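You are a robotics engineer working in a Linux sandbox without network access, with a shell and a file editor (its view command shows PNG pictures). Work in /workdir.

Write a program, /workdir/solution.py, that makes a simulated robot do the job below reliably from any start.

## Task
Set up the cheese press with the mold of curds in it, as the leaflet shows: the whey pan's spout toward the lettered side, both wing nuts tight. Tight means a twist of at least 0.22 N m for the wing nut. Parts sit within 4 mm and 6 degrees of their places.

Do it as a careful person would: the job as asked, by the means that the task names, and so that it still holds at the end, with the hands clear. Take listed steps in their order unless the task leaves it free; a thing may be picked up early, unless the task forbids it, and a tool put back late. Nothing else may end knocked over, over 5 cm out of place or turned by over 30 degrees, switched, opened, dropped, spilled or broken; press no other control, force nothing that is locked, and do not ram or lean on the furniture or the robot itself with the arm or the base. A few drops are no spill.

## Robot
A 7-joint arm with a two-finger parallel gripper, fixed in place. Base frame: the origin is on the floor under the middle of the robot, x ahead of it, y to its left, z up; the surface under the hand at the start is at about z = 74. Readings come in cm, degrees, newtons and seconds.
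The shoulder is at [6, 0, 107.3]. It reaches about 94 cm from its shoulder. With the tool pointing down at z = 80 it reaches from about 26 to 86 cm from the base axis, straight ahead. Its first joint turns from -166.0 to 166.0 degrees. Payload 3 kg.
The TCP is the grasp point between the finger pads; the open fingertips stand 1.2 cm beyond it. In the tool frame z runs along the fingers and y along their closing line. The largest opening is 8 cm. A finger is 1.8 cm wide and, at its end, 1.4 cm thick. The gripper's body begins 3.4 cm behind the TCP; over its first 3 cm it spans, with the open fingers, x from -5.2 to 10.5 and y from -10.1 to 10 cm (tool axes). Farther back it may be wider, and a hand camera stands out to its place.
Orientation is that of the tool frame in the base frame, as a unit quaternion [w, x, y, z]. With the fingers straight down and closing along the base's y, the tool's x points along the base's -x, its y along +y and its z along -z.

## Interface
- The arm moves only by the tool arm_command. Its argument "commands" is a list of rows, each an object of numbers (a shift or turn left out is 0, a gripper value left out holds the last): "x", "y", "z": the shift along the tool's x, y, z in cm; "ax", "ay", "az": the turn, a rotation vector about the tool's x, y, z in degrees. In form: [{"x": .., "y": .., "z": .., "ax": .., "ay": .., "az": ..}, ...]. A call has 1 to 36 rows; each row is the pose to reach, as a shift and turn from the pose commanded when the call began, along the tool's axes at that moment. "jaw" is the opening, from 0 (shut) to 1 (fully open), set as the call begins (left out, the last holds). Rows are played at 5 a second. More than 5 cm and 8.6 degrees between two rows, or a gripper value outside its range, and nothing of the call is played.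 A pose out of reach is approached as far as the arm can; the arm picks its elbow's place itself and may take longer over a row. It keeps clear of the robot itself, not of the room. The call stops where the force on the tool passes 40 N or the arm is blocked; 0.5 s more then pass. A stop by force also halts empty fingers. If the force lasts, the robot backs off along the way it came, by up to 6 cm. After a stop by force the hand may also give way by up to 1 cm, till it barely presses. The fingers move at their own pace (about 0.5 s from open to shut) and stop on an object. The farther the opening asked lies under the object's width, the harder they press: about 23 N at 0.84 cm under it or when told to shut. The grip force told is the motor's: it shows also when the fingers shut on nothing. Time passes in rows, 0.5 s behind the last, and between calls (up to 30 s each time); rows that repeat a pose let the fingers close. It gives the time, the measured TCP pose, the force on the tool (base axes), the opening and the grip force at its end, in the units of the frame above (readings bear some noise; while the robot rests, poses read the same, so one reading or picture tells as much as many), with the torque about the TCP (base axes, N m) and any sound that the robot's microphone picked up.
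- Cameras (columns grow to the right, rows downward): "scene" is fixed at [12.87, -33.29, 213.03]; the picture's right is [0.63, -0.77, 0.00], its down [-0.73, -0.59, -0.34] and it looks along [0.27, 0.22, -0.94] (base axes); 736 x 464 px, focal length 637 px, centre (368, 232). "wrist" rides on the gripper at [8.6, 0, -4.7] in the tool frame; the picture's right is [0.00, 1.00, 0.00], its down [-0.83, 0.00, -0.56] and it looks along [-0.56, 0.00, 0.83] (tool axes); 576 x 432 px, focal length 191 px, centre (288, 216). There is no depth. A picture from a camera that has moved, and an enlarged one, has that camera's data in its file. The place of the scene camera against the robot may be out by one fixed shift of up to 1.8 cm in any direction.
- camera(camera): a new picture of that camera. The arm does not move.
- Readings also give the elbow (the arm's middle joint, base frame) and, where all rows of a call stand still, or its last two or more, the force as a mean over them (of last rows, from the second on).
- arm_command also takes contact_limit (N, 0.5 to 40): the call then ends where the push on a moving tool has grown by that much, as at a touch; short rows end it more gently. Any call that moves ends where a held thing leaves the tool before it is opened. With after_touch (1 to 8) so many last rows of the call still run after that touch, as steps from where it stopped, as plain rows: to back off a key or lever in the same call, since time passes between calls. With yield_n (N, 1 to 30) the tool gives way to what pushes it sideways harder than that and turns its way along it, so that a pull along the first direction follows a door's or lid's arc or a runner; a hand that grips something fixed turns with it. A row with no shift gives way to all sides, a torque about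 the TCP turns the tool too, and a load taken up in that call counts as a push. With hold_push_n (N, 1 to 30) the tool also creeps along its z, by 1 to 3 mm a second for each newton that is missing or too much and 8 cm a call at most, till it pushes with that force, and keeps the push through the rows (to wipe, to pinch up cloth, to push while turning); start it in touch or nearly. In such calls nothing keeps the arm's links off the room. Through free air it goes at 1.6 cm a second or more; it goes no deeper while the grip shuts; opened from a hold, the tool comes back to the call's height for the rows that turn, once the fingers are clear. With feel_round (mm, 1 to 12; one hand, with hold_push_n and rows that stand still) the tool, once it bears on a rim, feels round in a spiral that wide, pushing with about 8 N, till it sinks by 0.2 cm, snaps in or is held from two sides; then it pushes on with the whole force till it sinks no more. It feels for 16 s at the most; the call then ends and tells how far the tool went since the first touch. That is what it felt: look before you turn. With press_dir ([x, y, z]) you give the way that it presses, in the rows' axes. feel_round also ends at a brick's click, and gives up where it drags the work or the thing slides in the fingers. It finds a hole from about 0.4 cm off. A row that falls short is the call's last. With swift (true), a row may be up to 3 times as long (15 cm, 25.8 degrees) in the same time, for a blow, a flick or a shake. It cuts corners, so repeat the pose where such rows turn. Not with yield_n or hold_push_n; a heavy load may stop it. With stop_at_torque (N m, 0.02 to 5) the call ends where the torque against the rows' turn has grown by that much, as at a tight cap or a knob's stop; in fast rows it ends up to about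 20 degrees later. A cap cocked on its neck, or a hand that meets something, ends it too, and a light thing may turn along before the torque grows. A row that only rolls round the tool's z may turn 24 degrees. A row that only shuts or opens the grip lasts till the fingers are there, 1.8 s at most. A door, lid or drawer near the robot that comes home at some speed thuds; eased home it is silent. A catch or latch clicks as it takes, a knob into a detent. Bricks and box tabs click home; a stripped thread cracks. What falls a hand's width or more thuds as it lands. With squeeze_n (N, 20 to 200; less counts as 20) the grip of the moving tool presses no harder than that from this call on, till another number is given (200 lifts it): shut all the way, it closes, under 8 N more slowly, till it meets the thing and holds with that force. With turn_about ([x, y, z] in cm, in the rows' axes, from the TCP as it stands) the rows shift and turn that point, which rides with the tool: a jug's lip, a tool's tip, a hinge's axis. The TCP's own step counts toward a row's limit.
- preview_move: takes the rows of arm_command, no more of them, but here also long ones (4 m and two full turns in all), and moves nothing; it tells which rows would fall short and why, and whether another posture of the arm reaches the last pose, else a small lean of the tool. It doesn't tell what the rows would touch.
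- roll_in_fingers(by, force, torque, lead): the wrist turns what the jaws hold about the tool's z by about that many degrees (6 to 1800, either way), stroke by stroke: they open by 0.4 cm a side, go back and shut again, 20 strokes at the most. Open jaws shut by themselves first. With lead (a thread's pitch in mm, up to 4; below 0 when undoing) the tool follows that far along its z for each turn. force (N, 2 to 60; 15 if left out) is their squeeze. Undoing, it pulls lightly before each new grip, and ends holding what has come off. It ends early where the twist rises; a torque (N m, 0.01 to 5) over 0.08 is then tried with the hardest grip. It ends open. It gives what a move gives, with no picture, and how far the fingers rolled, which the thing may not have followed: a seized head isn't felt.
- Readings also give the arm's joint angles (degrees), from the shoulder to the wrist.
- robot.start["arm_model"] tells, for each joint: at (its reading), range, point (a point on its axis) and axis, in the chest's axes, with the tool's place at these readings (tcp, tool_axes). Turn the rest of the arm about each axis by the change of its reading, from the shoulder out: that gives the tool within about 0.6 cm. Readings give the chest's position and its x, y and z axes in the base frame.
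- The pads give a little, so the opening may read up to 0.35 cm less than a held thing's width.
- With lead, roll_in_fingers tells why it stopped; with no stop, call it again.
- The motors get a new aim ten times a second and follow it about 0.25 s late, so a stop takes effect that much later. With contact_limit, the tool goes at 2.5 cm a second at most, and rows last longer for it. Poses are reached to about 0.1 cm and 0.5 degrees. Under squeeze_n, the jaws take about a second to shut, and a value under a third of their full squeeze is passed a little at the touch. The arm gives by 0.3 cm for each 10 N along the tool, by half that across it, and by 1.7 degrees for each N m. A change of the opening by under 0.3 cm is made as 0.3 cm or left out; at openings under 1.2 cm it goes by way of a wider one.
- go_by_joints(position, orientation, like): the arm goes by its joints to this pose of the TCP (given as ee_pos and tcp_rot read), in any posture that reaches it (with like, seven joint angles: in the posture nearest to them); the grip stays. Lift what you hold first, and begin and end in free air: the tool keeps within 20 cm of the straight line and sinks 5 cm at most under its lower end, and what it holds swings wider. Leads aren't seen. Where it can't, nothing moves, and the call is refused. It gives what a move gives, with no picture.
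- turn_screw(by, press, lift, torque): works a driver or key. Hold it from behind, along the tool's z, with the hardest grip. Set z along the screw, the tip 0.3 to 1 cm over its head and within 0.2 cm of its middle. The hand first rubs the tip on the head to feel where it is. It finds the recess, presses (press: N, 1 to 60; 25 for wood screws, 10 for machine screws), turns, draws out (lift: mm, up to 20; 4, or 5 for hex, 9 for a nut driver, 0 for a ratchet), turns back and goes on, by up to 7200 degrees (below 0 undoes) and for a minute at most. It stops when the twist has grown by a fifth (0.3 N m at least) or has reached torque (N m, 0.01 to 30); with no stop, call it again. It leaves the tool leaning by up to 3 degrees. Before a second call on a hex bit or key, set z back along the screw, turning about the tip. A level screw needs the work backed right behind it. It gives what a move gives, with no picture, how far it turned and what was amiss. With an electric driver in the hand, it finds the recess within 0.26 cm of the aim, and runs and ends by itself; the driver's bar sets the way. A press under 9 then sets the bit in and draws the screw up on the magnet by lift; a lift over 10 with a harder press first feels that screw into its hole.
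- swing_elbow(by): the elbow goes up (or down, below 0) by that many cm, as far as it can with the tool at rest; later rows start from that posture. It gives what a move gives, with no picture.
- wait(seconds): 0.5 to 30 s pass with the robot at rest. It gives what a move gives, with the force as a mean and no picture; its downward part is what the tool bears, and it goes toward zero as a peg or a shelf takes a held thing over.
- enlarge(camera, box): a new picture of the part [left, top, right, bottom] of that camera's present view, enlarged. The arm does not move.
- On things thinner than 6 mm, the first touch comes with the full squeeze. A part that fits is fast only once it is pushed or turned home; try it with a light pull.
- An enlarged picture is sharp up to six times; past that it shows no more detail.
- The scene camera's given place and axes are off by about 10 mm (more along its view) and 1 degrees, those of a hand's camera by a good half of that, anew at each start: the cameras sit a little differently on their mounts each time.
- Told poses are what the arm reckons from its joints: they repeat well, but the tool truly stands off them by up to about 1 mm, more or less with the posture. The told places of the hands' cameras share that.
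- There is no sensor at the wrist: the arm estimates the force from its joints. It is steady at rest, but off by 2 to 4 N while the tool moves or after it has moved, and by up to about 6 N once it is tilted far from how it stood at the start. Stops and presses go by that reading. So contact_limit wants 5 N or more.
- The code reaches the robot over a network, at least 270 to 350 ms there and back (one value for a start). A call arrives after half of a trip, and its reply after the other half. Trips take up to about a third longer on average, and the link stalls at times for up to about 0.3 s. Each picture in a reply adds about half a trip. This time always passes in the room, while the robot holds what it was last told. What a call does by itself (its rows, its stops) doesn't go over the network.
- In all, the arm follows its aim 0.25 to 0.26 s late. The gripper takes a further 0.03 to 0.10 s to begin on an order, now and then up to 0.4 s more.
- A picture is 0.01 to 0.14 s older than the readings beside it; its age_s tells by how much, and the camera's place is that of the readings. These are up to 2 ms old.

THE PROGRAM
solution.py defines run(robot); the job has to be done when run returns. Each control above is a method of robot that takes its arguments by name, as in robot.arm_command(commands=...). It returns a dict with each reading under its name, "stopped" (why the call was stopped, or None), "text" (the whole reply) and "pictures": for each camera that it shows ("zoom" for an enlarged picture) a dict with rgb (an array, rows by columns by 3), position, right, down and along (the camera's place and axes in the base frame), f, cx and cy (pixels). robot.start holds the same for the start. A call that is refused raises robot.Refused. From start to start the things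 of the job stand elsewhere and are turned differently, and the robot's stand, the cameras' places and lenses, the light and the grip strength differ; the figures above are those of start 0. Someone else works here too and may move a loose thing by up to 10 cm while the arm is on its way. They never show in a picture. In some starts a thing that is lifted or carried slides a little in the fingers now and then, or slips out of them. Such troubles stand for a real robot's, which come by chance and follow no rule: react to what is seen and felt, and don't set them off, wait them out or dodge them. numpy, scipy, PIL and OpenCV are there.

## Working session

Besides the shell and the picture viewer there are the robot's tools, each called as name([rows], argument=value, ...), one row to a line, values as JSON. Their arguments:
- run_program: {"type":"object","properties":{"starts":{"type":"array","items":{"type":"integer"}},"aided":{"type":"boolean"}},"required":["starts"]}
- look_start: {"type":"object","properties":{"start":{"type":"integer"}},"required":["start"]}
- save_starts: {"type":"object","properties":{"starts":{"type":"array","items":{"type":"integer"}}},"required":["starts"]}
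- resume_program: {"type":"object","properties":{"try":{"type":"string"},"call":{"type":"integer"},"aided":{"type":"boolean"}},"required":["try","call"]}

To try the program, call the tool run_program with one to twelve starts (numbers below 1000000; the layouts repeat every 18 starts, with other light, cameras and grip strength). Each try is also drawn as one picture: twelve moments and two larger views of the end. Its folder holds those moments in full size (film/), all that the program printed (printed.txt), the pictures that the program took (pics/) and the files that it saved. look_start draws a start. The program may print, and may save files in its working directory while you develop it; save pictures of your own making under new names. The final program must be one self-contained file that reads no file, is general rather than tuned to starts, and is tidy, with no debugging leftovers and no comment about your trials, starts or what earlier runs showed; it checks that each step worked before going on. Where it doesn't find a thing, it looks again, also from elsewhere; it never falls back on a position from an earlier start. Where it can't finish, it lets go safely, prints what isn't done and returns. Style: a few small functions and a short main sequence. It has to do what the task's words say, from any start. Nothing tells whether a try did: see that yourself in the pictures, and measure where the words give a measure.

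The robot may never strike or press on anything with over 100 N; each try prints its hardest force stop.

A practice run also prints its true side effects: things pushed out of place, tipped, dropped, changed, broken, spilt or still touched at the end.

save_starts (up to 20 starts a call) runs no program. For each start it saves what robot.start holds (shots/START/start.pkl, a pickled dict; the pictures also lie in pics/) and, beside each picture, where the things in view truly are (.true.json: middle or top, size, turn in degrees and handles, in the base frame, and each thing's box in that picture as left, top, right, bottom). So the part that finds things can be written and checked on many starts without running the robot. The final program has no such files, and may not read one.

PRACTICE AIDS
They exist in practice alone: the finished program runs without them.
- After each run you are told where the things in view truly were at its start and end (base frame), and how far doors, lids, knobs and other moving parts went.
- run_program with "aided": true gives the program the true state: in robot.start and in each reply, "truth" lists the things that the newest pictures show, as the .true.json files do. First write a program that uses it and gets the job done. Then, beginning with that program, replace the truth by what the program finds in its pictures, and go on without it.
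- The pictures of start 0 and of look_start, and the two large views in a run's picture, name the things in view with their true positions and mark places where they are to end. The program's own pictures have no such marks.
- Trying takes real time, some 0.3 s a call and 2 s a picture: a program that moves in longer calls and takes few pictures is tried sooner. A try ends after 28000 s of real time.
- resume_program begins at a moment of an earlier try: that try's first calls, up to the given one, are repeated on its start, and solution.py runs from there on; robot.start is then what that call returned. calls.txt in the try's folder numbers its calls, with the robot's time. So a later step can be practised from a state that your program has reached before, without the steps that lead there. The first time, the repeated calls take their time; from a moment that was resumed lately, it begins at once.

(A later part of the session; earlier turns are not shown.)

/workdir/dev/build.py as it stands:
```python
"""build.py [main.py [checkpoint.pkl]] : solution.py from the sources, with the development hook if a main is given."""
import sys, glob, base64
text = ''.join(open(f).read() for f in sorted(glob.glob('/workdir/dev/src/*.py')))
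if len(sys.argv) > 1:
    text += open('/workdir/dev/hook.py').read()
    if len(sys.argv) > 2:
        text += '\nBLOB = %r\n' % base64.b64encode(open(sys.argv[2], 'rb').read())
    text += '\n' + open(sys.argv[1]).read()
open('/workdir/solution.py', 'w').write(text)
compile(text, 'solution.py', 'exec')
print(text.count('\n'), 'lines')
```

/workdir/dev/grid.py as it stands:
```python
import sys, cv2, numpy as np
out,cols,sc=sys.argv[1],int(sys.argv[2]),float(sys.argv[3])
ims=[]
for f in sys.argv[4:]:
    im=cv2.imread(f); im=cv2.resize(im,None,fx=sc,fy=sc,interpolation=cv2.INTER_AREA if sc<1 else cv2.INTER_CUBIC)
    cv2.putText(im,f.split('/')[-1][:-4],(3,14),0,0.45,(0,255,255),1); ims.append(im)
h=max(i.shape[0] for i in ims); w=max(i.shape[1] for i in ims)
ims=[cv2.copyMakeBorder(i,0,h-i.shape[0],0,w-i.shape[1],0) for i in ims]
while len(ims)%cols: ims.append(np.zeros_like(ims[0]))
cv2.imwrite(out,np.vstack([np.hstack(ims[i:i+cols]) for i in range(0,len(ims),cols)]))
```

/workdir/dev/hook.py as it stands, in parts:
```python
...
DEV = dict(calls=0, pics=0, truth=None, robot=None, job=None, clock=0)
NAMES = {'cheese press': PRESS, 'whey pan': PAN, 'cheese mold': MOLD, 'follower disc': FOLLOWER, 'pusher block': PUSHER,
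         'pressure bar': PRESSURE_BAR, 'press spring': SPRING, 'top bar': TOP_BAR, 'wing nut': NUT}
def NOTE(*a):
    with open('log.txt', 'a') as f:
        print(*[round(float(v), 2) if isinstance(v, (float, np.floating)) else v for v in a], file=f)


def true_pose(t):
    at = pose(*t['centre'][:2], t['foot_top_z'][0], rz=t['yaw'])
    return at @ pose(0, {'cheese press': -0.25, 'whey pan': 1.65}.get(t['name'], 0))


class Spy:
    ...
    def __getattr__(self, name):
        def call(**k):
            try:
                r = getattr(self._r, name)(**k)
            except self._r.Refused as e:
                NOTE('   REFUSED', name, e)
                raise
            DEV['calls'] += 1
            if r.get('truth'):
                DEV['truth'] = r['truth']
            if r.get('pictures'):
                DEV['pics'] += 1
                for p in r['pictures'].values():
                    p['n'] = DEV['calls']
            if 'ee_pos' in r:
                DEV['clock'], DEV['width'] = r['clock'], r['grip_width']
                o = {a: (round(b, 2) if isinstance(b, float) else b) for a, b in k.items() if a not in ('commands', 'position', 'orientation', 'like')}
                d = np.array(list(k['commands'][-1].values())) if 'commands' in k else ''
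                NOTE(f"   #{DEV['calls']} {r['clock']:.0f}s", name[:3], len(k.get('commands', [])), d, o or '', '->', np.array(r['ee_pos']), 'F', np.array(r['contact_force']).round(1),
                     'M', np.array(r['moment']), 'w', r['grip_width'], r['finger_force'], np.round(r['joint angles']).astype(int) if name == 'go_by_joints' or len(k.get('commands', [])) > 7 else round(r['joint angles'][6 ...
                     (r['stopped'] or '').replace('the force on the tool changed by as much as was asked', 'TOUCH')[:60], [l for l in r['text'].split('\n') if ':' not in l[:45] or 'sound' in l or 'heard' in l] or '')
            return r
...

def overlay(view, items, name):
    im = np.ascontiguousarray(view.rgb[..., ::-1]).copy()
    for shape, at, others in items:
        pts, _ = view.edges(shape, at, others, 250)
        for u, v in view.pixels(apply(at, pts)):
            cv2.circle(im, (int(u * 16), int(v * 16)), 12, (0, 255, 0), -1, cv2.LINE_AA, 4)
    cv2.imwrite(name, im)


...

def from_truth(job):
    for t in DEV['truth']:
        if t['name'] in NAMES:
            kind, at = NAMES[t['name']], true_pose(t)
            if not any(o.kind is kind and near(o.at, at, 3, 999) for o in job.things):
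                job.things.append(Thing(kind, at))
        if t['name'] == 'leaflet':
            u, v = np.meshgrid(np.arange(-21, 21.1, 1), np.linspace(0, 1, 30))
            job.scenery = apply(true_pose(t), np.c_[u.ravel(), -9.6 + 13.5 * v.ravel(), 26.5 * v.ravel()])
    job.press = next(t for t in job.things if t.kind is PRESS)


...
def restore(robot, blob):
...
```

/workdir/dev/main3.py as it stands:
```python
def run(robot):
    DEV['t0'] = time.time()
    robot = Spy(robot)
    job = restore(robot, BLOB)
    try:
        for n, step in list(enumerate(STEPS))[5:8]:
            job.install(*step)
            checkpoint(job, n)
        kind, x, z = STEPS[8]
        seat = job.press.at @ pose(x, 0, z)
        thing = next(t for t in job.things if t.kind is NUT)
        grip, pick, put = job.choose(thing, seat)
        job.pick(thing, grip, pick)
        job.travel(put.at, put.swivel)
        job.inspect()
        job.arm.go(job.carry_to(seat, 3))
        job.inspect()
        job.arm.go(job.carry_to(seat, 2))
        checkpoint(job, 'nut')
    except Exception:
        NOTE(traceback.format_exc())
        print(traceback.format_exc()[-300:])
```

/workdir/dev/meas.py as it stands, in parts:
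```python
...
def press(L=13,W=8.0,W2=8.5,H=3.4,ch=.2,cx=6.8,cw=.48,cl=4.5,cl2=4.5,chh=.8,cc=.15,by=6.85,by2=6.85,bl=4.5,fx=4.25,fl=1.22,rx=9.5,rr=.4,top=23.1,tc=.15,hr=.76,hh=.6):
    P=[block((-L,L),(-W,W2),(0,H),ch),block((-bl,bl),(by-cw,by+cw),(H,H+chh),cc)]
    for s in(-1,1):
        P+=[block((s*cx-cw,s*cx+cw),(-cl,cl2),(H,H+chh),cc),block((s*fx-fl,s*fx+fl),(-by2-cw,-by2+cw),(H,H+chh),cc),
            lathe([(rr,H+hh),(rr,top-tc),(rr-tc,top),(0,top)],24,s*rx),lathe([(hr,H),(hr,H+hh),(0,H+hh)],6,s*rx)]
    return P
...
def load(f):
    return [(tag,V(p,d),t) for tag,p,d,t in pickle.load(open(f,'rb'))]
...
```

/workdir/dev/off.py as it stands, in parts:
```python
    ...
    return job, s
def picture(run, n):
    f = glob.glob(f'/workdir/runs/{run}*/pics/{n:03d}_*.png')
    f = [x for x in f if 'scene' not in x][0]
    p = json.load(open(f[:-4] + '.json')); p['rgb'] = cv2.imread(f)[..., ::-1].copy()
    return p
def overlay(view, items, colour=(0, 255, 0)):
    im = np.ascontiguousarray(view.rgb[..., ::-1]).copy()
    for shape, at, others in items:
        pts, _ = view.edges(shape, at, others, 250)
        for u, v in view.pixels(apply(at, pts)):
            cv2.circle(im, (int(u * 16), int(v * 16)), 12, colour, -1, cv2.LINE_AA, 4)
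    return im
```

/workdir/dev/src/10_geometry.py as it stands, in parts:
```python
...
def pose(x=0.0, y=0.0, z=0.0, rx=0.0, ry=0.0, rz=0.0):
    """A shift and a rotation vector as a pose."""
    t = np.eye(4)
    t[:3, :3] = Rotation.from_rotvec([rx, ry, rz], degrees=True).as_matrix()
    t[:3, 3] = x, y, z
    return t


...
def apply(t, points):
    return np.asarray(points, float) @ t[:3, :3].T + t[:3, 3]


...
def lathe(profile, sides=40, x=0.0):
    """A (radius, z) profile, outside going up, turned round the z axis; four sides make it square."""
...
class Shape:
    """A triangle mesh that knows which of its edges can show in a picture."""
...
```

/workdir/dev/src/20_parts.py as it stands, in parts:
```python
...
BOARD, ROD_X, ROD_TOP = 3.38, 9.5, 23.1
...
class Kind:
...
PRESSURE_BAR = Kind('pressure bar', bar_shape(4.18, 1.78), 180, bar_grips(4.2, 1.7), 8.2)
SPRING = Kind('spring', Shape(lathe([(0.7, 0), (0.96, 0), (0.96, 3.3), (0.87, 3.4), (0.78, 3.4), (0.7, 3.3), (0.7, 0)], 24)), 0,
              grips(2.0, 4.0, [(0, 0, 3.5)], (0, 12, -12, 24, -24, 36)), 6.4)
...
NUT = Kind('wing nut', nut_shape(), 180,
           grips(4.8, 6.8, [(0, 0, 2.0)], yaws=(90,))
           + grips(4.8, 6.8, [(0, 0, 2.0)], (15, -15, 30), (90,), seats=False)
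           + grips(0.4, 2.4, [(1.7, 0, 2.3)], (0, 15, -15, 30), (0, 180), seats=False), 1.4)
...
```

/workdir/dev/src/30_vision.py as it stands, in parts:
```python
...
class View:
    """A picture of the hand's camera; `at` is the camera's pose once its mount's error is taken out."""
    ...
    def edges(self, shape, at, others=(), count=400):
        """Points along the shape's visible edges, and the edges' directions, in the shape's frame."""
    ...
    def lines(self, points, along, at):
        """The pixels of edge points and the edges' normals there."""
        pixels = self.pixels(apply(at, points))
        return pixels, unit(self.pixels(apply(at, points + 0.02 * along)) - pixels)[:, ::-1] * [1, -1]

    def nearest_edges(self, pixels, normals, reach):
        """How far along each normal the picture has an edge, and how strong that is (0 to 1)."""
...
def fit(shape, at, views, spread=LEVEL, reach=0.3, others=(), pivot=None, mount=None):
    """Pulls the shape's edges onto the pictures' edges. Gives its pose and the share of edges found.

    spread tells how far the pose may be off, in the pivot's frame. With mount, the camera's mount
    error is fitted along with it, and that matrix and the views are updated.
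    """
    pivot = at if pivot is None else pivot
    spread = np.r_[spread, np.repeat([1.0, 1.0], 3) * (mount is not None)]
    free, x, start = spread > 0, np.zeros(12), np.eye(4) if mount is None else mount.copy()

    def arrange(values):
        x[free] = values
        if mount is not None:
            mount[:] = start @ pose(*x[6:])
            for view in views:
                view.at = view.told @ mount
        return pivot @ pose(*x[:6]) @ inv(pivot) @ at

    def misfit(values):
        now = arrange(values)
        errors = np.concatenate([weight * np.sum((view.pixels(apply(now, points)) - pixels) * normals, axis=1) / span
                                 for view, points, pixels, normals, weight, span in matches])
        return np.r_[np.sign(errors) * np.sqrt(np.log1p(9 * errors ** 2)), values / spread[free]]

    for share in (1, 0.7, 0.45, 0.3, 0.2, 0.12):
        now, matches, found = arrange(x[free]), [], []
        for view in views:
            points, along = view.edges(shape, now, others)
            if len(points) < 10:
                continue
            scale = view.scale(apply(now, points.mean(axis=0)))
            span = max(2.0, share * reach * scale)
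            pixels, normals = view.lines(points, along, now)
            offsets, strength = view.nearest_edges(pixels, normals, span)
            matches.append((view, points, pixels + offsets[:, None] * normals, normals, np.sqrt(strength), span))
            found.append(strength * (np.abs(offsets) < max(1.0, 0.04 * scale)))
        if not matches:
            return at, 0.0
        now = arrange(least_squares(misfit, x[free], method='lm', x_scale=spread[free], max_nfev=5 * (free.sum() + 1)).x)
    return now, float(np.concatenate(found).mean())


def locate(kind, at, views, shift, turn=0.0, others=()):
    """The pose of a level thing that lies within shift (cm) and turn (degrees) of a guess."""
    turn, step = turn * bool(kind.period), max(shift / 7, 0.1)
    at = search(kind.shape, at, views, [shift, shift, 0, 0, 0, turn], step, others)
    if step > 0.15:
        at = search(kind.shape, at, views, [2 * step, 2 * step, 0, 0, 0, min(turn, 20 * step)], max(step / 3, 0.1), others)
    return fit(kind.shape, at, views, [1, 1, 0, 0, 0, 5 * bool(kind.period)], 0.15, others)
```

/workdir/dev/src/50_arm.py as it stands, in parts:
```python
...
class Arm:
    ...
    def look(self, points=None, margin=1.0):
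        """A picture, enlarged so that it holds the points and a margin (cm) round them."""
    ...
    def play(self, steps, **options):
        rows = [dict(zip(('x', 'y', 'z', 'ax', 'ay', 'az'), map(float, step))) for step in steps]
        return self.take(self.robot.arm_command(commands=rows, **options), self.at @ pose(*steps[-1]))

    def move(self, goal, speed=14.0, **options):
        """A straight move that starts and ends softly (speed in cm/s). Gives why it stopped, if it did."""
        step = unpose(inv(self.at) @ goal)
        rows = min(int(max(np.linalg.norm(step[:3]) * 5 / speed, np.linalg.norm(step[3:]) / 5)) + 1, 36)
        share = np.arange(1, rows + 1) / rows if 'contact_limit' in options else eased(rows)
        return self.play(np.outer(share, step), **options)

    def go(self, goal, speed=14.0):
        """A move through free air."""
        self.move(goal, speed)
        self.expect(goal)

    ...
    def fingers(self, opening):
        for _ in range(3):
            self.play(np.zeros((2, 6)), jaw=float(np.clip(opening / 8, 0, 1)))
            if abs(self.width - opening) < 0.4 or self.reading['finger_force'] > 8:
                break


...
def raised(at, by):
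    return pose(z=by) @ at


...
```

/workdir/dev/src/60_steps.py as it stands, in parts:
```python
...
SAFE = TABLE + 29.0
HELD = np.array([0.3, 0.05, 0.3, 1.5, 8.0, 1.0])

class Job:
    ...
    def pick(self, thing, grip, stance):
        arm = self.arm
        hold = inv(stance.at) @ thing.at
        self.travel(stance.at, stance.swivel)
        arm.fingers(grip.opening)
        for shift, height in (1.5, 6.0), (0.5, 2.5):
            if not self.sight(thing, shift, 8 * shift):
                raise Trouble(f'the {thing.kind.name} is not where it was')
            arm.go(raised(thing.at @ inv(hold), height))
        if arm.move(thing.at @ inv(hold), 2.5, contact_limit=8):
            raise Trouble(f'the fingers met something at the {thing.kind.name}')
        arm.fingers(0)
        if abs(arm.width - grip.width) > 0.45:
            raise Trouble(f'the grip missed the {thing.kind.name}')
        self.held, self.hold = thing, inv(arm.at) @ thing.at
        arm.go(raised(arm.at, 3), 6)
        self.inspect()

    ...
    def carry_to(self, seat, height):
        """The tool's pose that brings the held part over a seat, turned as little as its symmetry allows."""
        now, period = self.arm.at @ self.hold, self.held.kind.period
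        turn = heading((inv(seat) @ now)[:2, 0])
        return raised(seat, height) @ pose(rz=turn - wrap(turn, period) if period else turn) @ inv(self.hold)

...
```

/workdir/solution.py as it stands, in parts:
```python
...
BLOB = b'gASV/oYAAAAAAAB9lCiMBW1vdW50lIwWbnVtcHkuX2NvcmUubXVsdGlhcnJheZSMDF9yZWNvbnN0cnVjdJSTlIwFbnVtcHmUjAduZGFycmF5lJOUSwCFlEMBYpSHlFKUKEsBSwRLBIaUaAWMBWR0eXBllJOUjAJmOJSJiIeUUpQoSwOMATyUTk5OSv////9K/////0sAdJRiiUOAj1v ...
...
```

View /workdir/dev/a.png

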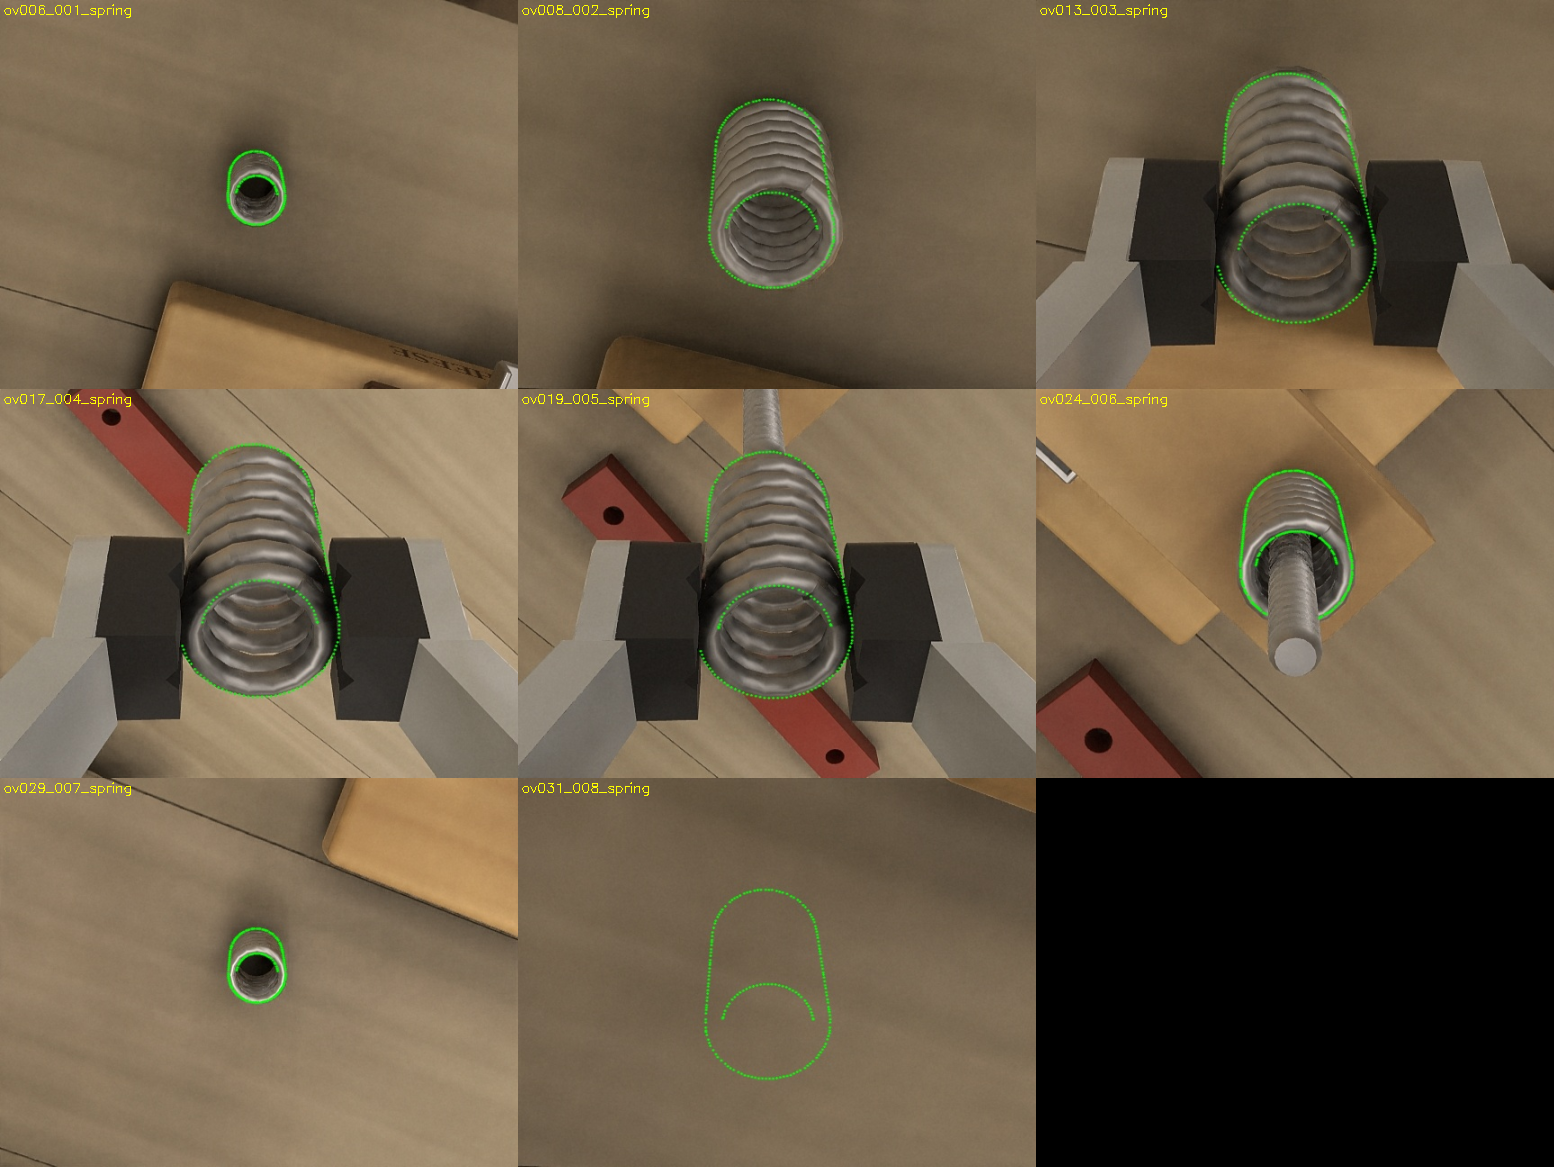

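```bash
cd /workdir; python3 - <<'E'
p='dev/hook.py'; s=open(p).read()
s=s.replace("p['n'] = DEV['calls']","p['n'] = DEV['pics']")
open(p,'w').write(s)
p='dev/off.py'; s=open(p).read()
a=s.index("def picture"); b=s.index("def overlay")
s=s[:a]+'''def picture(run, n):
    """The n-th picture (from 1) that the program took."""
    f = [x for x in sorted(glob.glob(f'/workdir/runs/{run}*/pics/*.png')) if '/000_' not in x][n - 1]
    p = json.load(open(f[:-4] + '.json')); p['rgb'] = cv2.imread(f)[..., ::-1].copy()
    return p
def fits(run):
    out = []
    with open(glob.glob(f'/workdir/runs/{run}*/fits.pkl')[0], 'rb') as f:
        while True:
            try: out.append(pickle.load(f))
            except EOFError: return out
'''+s[b:]
open(p,'w').write(s)
E
cat runs/014_start0/pics/157_zoom.json; cat > dev/t1.py <<'E'
exec(open('/workdir/dev/off.py').read())
s=pickle.load(open('runs/009_start0/cp_4.pkl','rb'))
sp=Shape(lathe([(0.7, 0), (0.9,0),(1.02, 0.13), (1.02, 3.27), (0.9, 3.4), (0.8, 3.4), (0.68, 3.27), (0.68, 0)], 24))
ims=[]
for n,z,w in (4,74,4),(5,77.03,2):
    v=View(picture('014',n),s['mount'],w)
    at,q=locate(Kind('',sp,0,[],0),pose(34.75,-7.2,z),[v],0.3)
    print(at[:3,3],q)
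    ims.append(cv2.resize(overlay(v,[(sp,at,())])[30:400,130:450],None,fx=2.4,fy=2.4,interpolation=cv2.INTER_CUBIC))
cv2.imwrite('dev/a.png',np.hstack(ims))
E
python3 dev/t1.py
```

```text
{"position": [27.72, -9.29, 110.27], "right": [-0.283, 0.9591, 0.0049], "down": [0.8886, 0.2602, 0.3777], "along": [0.361, 0.1113, -0.926], "f": 1148.3, "cx": 276.0, "cy": 432.0, "age_s": 0.106}[34.68 -7.2  74.  ] 0.840977132320404
[34.8  -7.23 77.03] 0.6762369871139526
```

View /workdir/dev/a.png

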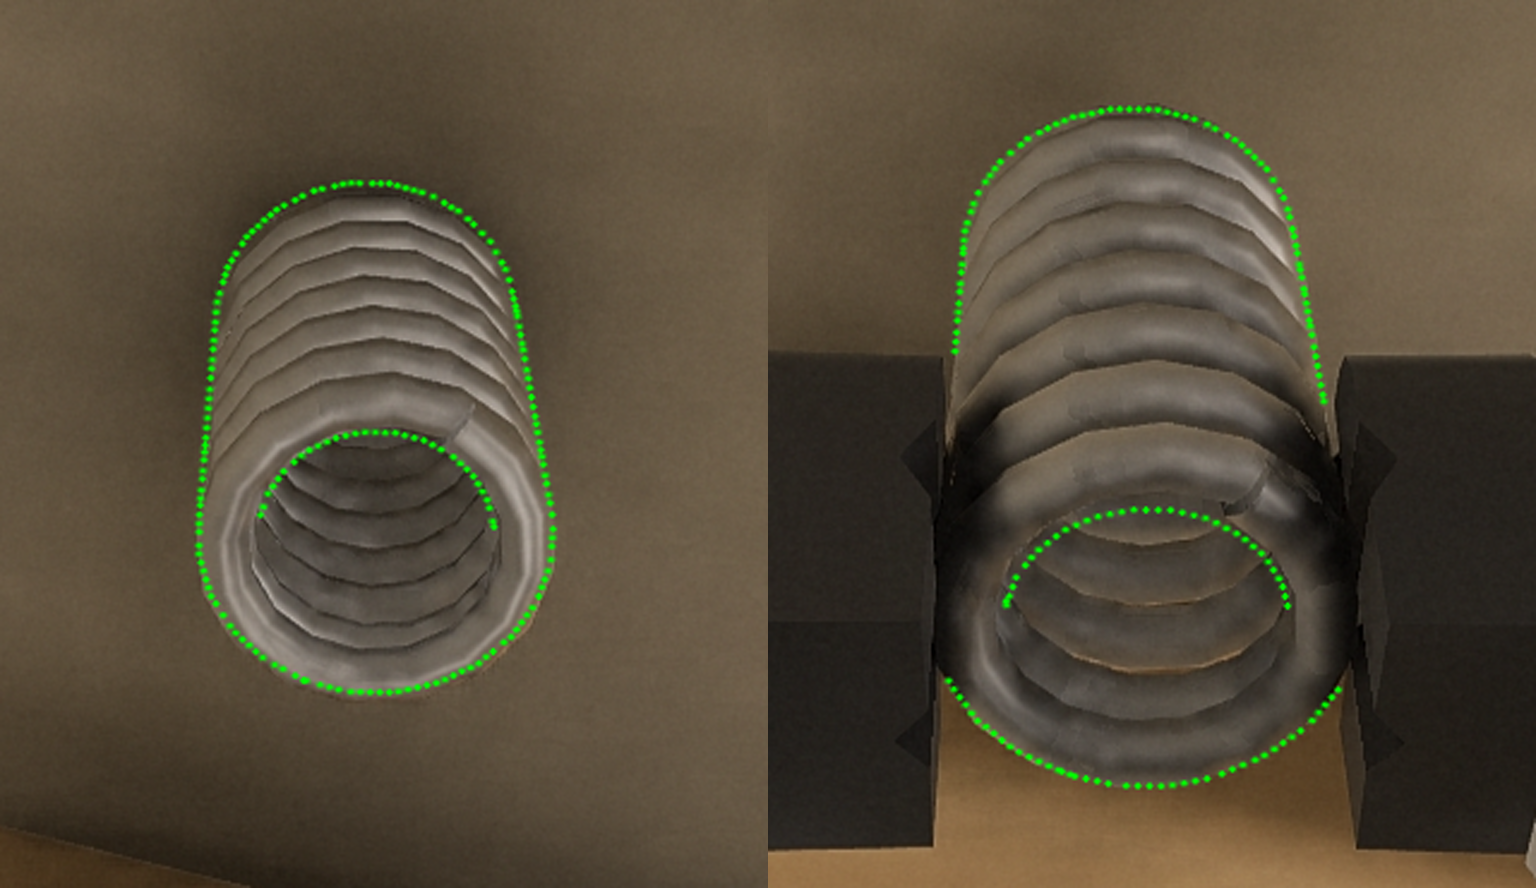

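```bash
cd /workdir; cat > dev/t1.py <<'E'
exec(open('/workdir/dev/off.py').read())
ims=[]
for n in range(18):
    s=pickle.load(open(f'shots/{n}/start.pkl','rb')); p=s['pictures']['scene']
    k=1.7; xs=110-np.arange(int(130*k))/k; ys=110-np.arange(int(190*k))/k
    X,Y=np.meshgrid(xs,ys,indexing='ij'); P=np.dstack([X,Y,0*X+74])-p['position']
    c=P@np.array([p['right'],p['down'],p['along']]).T
    uv=p['f']*c[...,:2]/c[...,2:]+[p['cx'],p['cy']]
    im=cv2.remap(p['rgb'][...,::-1].copy(),uv.astype(np.float32),None,cv2.INTER_LINEAR)
    px=lambda x,y:(int((110-y)*k),int((110-x)*k))
    for r in 30,60,87: cv2.circle(im,px(6,0),int(r*k),(0,255,255),1)
    cv2.line(im,px(6,0),px(110,0),(0,255,255),1); cv2.circle(im,px(*s['ee_pos'][:2]),3,(0,0,255),-1)
    cv2.putText(im,f"{n} z{s['ee_pos'][2]:.0f}",(3,14),0,0.5,(0,255,0),1); ims.append(im)
ims+=[ims[0]*0]*2
cv2.imwrite('dev/a.png',np.vstack([np.hstack(ims[i:i+5]) for i in range(0,20,5)]))
E
python3 dev/t1.py
```

```text
(no output)
```

View /workdir/dev/a.png

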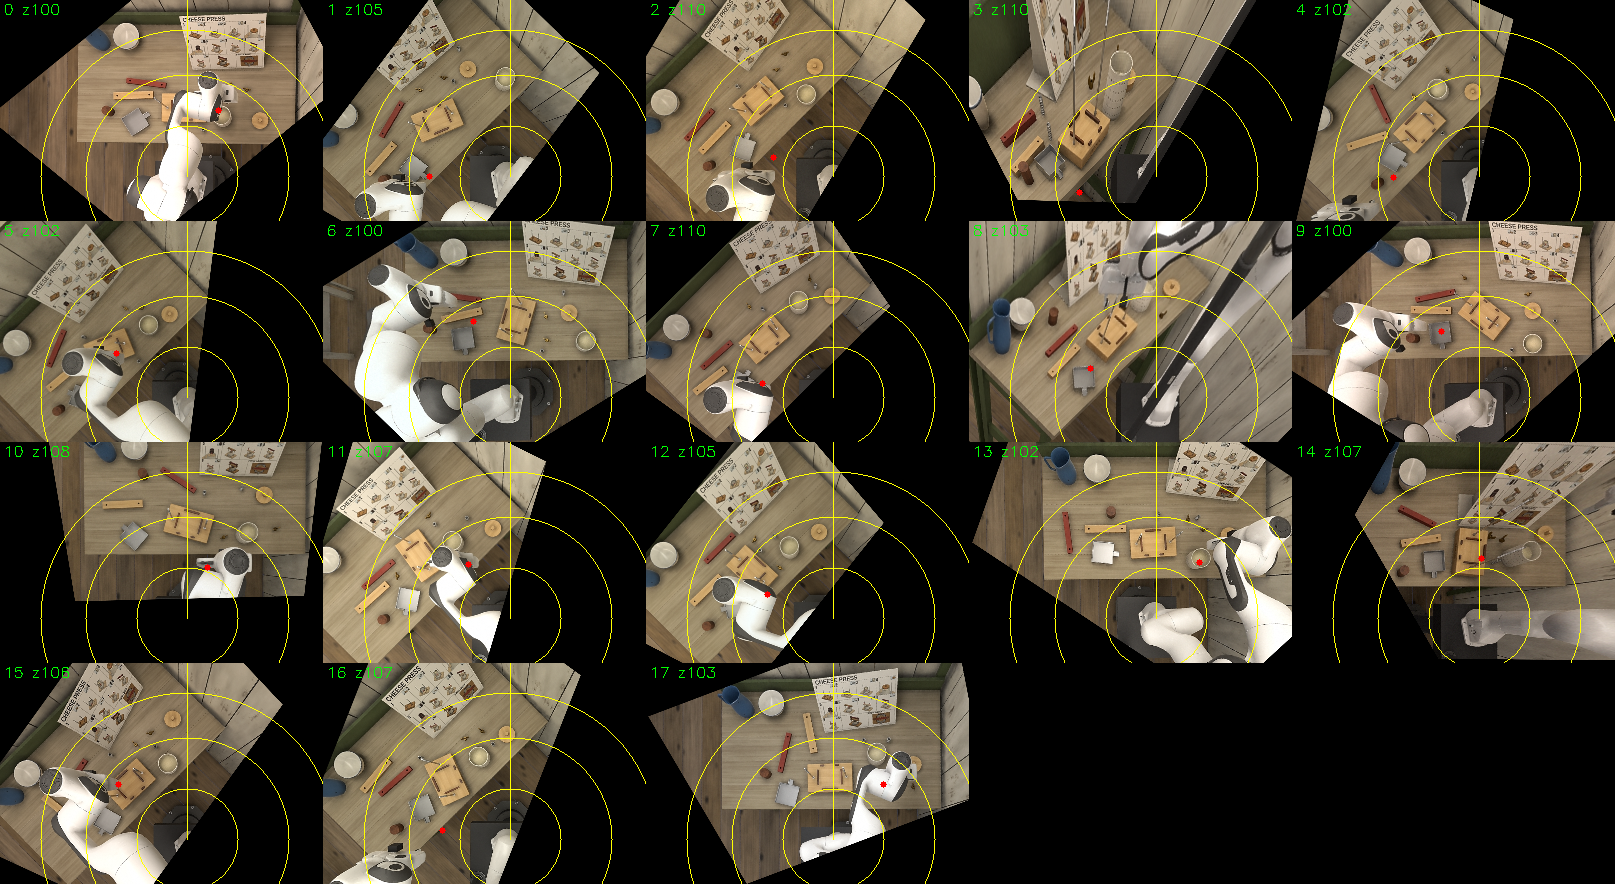

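```bash
cd /workdir; python3 - <<'E'
p='dev/src/30_vision.py'; s=open(p).read()
a=s.index("    def misfit(values):"); b=s.index("def locate")
s=s[:a]+'''    def misfit(values):
        now, errors = arrange(values), [values / spread[free]]
        for view, points, pixels, normals, weight, span in matches:
            error = 3 * np.sum((view.pixels(apply(now, points)) - pixels) * normals, axis=1) / span
            errors.append(np.sign(error) * np.sqrt(weight * np.log1p(error ** 2)))
        return np.concatenate(errors)

    for share in (1, 0.7, 0.45, 0.3, 0.2, 0.1):
        now, matches, found = arrange(x[free]), [], []
        for view in views:
            points, along = view.edges(shape, now, others)
            if len(points) < 10:
                continue
            scale = view.scale(apply(now, points.mean(axis=0)))
            span = max(2.0, max(share * reach, 0.07) * scale)
            pixels, normals = view.lines(points, along, now)
            offsets, strength = view.nearest_edges(pixels, normals, span)
            matches.append((view, points, pixels + offsets[:, None] * normals, normals, strength * 60 / len(points), span))
            found.append(strength * (np.abs(offsets) < max(1.0, 0.045 * scale)))
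        if not matches:
            return at, 0.0
        now = arrange(least_squares(misfit, x[free], method='lm', x_scale=spread[free], max_nfev=5 * (free.sum() + 1)).x)
    return now, float(np.concatenate(found).mean())


'''+s[b:]
s=s.replace("np.repeat([1.0, 1.0], 3)","np.repeat([1.5, 1.0], 3)")
open(p,'w').write(s)
p='dev/src/20_parts.py'; s=open(p).read()
s=s.replace("[(0.7, 0), (0.96, 0), (0.96, 3.3), (0.87, 3.4), (0.78, 3.4), (0.7, 3.3), (0.7, 0)]","[(0.7, 0), (0.9, 0), (1.02, 0.13), (1.02, 3.27), (0.92, 3.4), (0.8, 3.4), (0.7, 3.27), (0.7, 0)]")
open(p,'w').write(s)
p='dev/src/60_steps.py'; s=open(p).read()
s=s.replace("HELD = np.array([0.3, 0.05, 0.3, 1.5, 8.0, 1.0])","HELD = np.array([0.06, 0.04, 0.06, 0.7, 0.7, 0.7])")
s=s.replace("""            if not self.sight(thing, shift, 8 * shift):
""","""            if not self.sight(thing, shift, 8 * shift) and not self.sight(thing, 11, 90):
""")
open(p,'w').write(s)
p='dev/hook.py'; s=open(p).read()
s=s.replace("def from_truth(job):","""_sight = Job.sight
def sight(self, thing, shift, turn):
    if shift > 5:
        self.arm.look()
        ts = [t for t in DEV['truth'] if NAMES.get(t['name']) is thing.kind]
        thing.at = min((true_pose(t) for t in ts), key=lambda at: np.linalg.norm(at[:3, 3] - thing.at[:3, 3]))
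        self.arm.go(raised(self.arm.at, 8))
        shift, turn = 0.5, 3
    return _sight(self, thing, shift, turn)
Job.sight = sight


def from_truth(job):""")
open(p,'w').write(s)
E
python3 dev/build.py dev/main3.py runs/009_start0/cp_4.pkl
```

```text
953 lines
```

resume_program(try="009_start0", call=121, aided=true)

```text
start 0: the program ran to its end; ended at 335 s after 88 calls; force stops 0; side effects: curd nut is still touched; picture: runs/015_start0/film.png
truly, at the start (base frame, cm): cheese press middle [47.3, 4.0, 85.5], turned -90.0 degrees; whey pan middle [39.8, 31.8, 75.0], turned 33.0 degrees; cheese mold middle [41.9, -18.3, 78.1], turned -29.0 degrees; follower disc middle [40.5, -40.3, 75.6], turned 78.0 degrees; pusher block middle [45.0, 49.0, 76.2], turned 13.0 degrees; pressure bar middle [54.6, 34.6, 74.9], turned -88.0 degrees; press spring middle [34.7, -7.1, 75.7], turned 166.0 degrees; press spring middle [59.7, -9.7, 75.7], turned -70.0 degrees; top bar middle [62.1, 27.2, 74.8], turned -97.0 degrees; wing nut middle [61.0, -21.9, 75.2], turned 139.0 degrees; wing nut middle [58.8, -32.3, 75.2], turned -102.0 degrees; leaflet middle [80.7, -20.7, 87.3], turned -88.0 degrees
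truly, at the end (base frame, cm): cheese press middle [47.3, 4.0, 85.5], turned -90.0 degrees; whey pan middle [45.4, 4.1, 78.4], turned -90.0 degrees; cheese mold middle [47.1, 4.0, 81.9], turned 58.0 degrees; follower disc middle [47.1, 4.1, 84.8], turned 132.0 degrees; pusher block middle [47.0, 4.1, 86.8], turned -31.0 degrees; pressure bar middle [47.1, 4.0, 89.9], turned -90.0 degrees; press spring middle [47.0, 13.4, 92.5], turned -169.0 degrees; press spring middle [47.0, -5.5, 92.5], turned -74.0 degrees; top bar middle [47.1, 4.0, 95.0], turned -90.0 degrees; wing nut middle [46.9, 13.6, 99.0], turned 91.0 degrees; wing nut middle [58.8, -32.3, 75.2], turned -102.0 degrees
```

```bash
cd /workdir; R=runs/015_start0; grep -E "fit|seat|TOUCH|==" $R/log.txt | cut -c1-200;  python3 dev/grid.py dev/a.png 3 0.9 $(ls $R/ov* | tail -6)
```

```text
 fit p2 press spring q 0.57 at [34.7  -7.16 74.  ] tilt 0.0 moved [-0.11 -0.07  0.    0.    0.    0.  ] err [ 0.   -0.06  0.  ] 0.0 true tilt 0
 fit p3 press spring q 0.92 at [34.73 -7.21 74.  ] tilt 0.0 moved [-0.03 -0.06  0.    0.    0.    0.  ] err [ 0.03 -0.11  0.  ] 0.0 true tilt 0
 fit p4 press spring q 0.77 at [34.68 -7.21 77.01] tilt 0.52 moved [ 0.04 -0.   -0.07  0.37 -0.27  0.1 ] err [-0.02 -0.11  0.11] -0.0 true tilt 0
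 fit p5 press spring q 0.93 at [ 47.09  13.44 102.95] tilt 1.37 moved [ 0.06 -0.01  0.11 -0.22 -1.22  0.  ] err [-0.01 -0.06  0.15] 0.0 true tilt 1
 fit p6 press spring q 0.91 at [47.05 13.43 98.64] tilt 0.69 moved [ 0.   -0.    0.   -0.09 -0.27 -0.02] err [-0.05 -0.07  0.14] -0.0 true tilt 0
seat spring [  0.    -0.    -0.3   -0.    -0.   -75.25] z 16.5
 fit p7 press spring q 0.85 at [47.09 13.34 90.8 ] tilt 0.0 moved [-0.02  0.01  0.    0.    0.   -0.  ] err [ 0.09 -0.06  0.  ] -0.0 true tilt 0
== checkpoint 5 call 24 clock 232.9 real 36
 fit p8 press spring q 0.58 at [59.67 -9.82 74.  ] tilt 0.0 moved [ 0.01  0.06  0.    0.    0.   -0.  ] err [-0.03 -0.12  0.  ] 0.0 true tilt 0
 fit p9 press spring q 0.0 at [59.13 -9.5  74.  ] tilt 0.0 moved [ 0.02  0.01  0.    0.    0.   -0.  ] err [-6.47  5.6   0.  ] 0.0 true tilt 0
 fit p11 press spring q 0.68 at [ 65.63 -15.2   74.  ] tilt 0.0 moved [ 0.1   0.09  0.    0.    0.   -0.  ] err [ 0.03 -0.1   0.  ] 0.0 true tilt 0
 fit p12 press spring q 0.92 at [ 65.7  -15.2   76.92] tilt 1.41 moved [-0.04  0.01  0.03  0.61 -1.11  0.21] err [ 0.1  -0.1  -0.08] 0.0 true tilt 0
 fit p13 press spring q 0.99 at [ 47.19  -5.65 103.15] tilt 0.12 moved [ 0.09  0.   -0.07 -0.47  1.03 -0.12] err [-0.01 -0.05  0.05] 0.0 true tilt 0
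 fit p14 press spring q 0.99 at [46.96 -5.54 98.81] tilt 0.16 moved [ 0.01 -0.   -0.01 -0.    0.07  0.02] err [-0.04 -0.14  0.11] -0.0 true tilt 0
seat spring [-0.   -0.   -0.3  -0.    0.   15.33] z 16.5
 fit p15 press spring q 0.56 at [47.18 -5.68 90.8 ] tilt 0.0 moved [0.05 0.   0.   0.   0.   0.  ] err [ 0.18 -0.18  0.  ] -0.0 true tilt 0
== checkpoint 6 call 48 clock 269.5 real 68
 fit p16 top bar q 0.97 at [62.14 27.15 74.  ] tilt 0.0 moved [-0.04 -0.04  0.    0.    0.    0.07] err [ 0.04 -0.05  0.  ] 0.1 true tilt 0
 fit p17 top bar q 0.97 at [62.12 27.13 74.  ] tilt 0.0 moved [ 0.02 -0.02  0.    0.    0.   -0.03] err [ 0.02 -0.07  0.  ] 0.0 true tilt 0
 fit p18 top bar q 1.0 at [62.11 27.17 77.01] tilt 0.07 moved [-0.05 -0.    0.04  0.04  0.04  0.12] err [ 0.01 -0.03  0.01] 0.1 true tilt 0
 fit p19 top bar q 1.0 at [ 47.01   4.12 103.08] tilt 0.18 moved [ 0.01 -0.    0.06  0.07 -0.01  0.05] err [ 0.01 -0.08 -0.02] -0.4 true tilt 0
 fit p20 top bar q 0.97 at [47.03  3.96 98.67] tilt 0.46 moved [-0.    0.01  0.01 -0.    0.04 -0.03] err [ 0.03 -0.04 -0.03] 0.0 true tilt 0
   #66 300s arm 10 [-1.17 -0.01  3.62 -0.    0.    0.  ] {'contact_limit': 7} -> [47.13  3.48 95.84] F [-0.9 -1.4 -0.4] M [-0.02 -0.16  0.25] w 2.97 22.2 [ 13 -11  -3 149 -25  48 -62] stopped in row 1
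seat top bar [ 0.06  0.05 -0.05 -0.04 -0.13  0.05] z 20.15
 fit p21 top bar q 0.97 at [47.09  3.95 94.2 ] tilt 0.0 moved [-0.01 -0.05  0.    0.    0.   -0.01] err [-0.01 -0.05  0.  ] 0.0 true tilt 0
== checkpoint 7 call 69 clock 303.1 real 97
 fit p22 wing nut q 0.88 at [ 60.98 -21.99  74.  ] tilt 0.0 moved [-0.04 -0.01  0.    0.    0.   -0.19] err [-0.02 -0.09  0.  ] -0.2 true tilt 0
 fit p23 wing nut q 0.92 at [ 60.96 -21.98  74.  ] tilt 0.0 moved [ 0.02  0.    0.    0.    0.   -0.13] err [-0.04 -0.08  0.  ] -0.3 true tilt 0
 fit p24 wing nut q 0.89 at [ 61.01 -21.97  76.99] tilt 0.27 moved [-0.08 -0.01  0.03 -0.17  0.04  0.03] err [ 0.01 -0.07 -0.01] -0.3 true tilt 0
 fit p25 wing nut q 0.9 at [ 47.21  13.48 102.92] tilt 0.51 moved [-0.06  0.    0.05 -0.21  0.01  0.11] err [ 0.11 -0.12 -0.08] -0.1 true tilt 0
 fit p26 wing nut q 0.91 at [47.05 13.35 98.85] tilt 0.23 moved [-0.02  0.    0.02 -0.02  0.05  0.09] err [ 0.15 -0.15 -0.05] -0.2 true tilt 0
== checkpoint nut call 88 clock 334.4 real 119
```

View /workdir/dev/a.png

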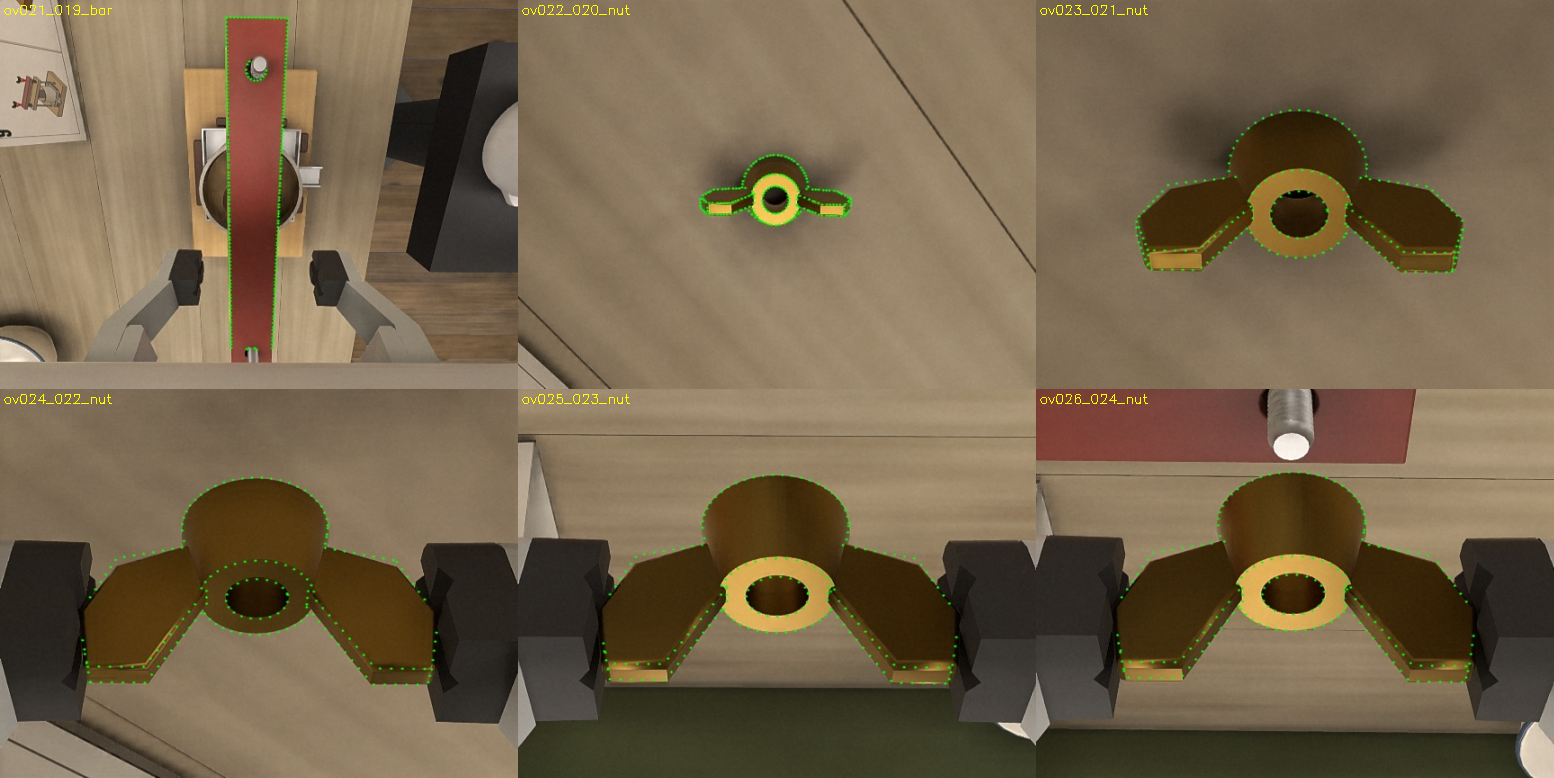

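```bash
cd /workdir; tail -3 runs/015_start0/calls.txt; cat > dev/main4.py <<'E'
def run(robot):
    DEV['t0'] = time.time()
    robot = Spy(robot)
    job = restore(robot, BLOB); arm = job.arm
    def nut_state():
        v = arm.look(apply(arm.at, [(0, 0, 0), (0, 0, 3)]), 3)
        NOTE('  NUT', [(t['centre'], t['foot_top_z'], t['yaw'], t['tilt']) for t in DEV['truth'] if t['name'] in ('wing nut', 'top bar', 'cheese press') and t['centre'][2] > 80], 'tool', v.tool[:3, 3])
    try:
        seat = job.press.at @ pose(-ROD_X, 0, 21.8)
        arm.go(job.carry_to(seat, 1.7))
        arm.move(job.carry_to(seat, 0), 1.0, contact_limit=5)
        nut_state()
        for k in range(3):
            for j in range(3):
                arm.play([(0, 0, 0, 0, 0, 15 * (i + 1)) for i in range(4)], hold_push_n=3, stop_at_torque=0.3)
                nut_state()
            arm.fingers(7)
            nut_state()
            arm.play([(0, 0, 0, 0, 0, -22.5 * (i + 1)) for i in range(8)])
            arm.fingers(0)
            nut_state()
    except Exception:
        NOTE(traceback.format_exc())
        print(traceback.format_exc()[-300:])
E
python3 dev/build.py dev/main4.py runs/015_start0/cp_nut.pkl
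```

```text
207 332.8 s arm_command
208 333.1 s enlarge
209 334.4 s arm_command
955 lines
```

resume_program(try="015_start0", call=209, aided=true)

```text
start 0: the program ran to its end; ended at 382 s after 39 calls; force stops 1, the hardest at 48 N; side effects: curd nut is still touched; picture: runs/016_start0/film.png
truly, at the start (base frame, cm): cheese press middle [47.3, 4.0, 85.5], turned -90.0 degrees; whey pan middle [39.8, 31.8, 75.0], turned 33.0 degrees; cheese mold middle [41.9, -18.3, 78.1], turned -29.0 degrees; follower disc middle [40.5, -40.3, 75.6], turned 78.0 degrees; pusher block middle [45.0, 49.0, 76.2], turned 13.0 degrees; pressure bar middle [54.6, 34.6, 74.9], turned -88.0 degrees; press spring middle [34.7, -7.1, 75.7], turned 166.0 degrees; press spring middle [59.7, -9.7, 75.7], turned -70.0 degrees; top bar middle [62.1, 27.2, 74.8], turned -97.0 degrees; wing nut middle [61.0, -21.9, 75.2], turned 139.0 degrees; wing nut middle [58.8, -32.3, 75.2], turned -102.0 degrees; leaflet middle [80.7, -20.7, 87.3], turned -88.0 degrees
truly, at the end (base frame, cm): cheese press middle [50.8, 4.8, 85.5], turned -86.0 degrees; whey pan middle [49.0, 4.8, 78.4], turned -87.0 degrees; cheese mold middle [51.0, 4.9, 81.9], turned 62.0 degrees; follower disc middle [51.1, 4.8, 84.8], turned 135.0 degrees; pusher block middle [51.0, 4.7, 86.8], turned -27.0 degrees; pressure bar middle [50.5, 4.7, 89.9], turned -86.0 degrees; press spring middle [49.9, 14.2, 92.5], turned -161.0 degrees; top bar middle [50.6, 4.7, 95.0], turned -86.0 degrees; wing nut middle [49.9, 14.2, 97.7], turned 143.0 degrees; wing nut middle [58.8, -32.3, 75.2], turned -102.0 degrees
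```

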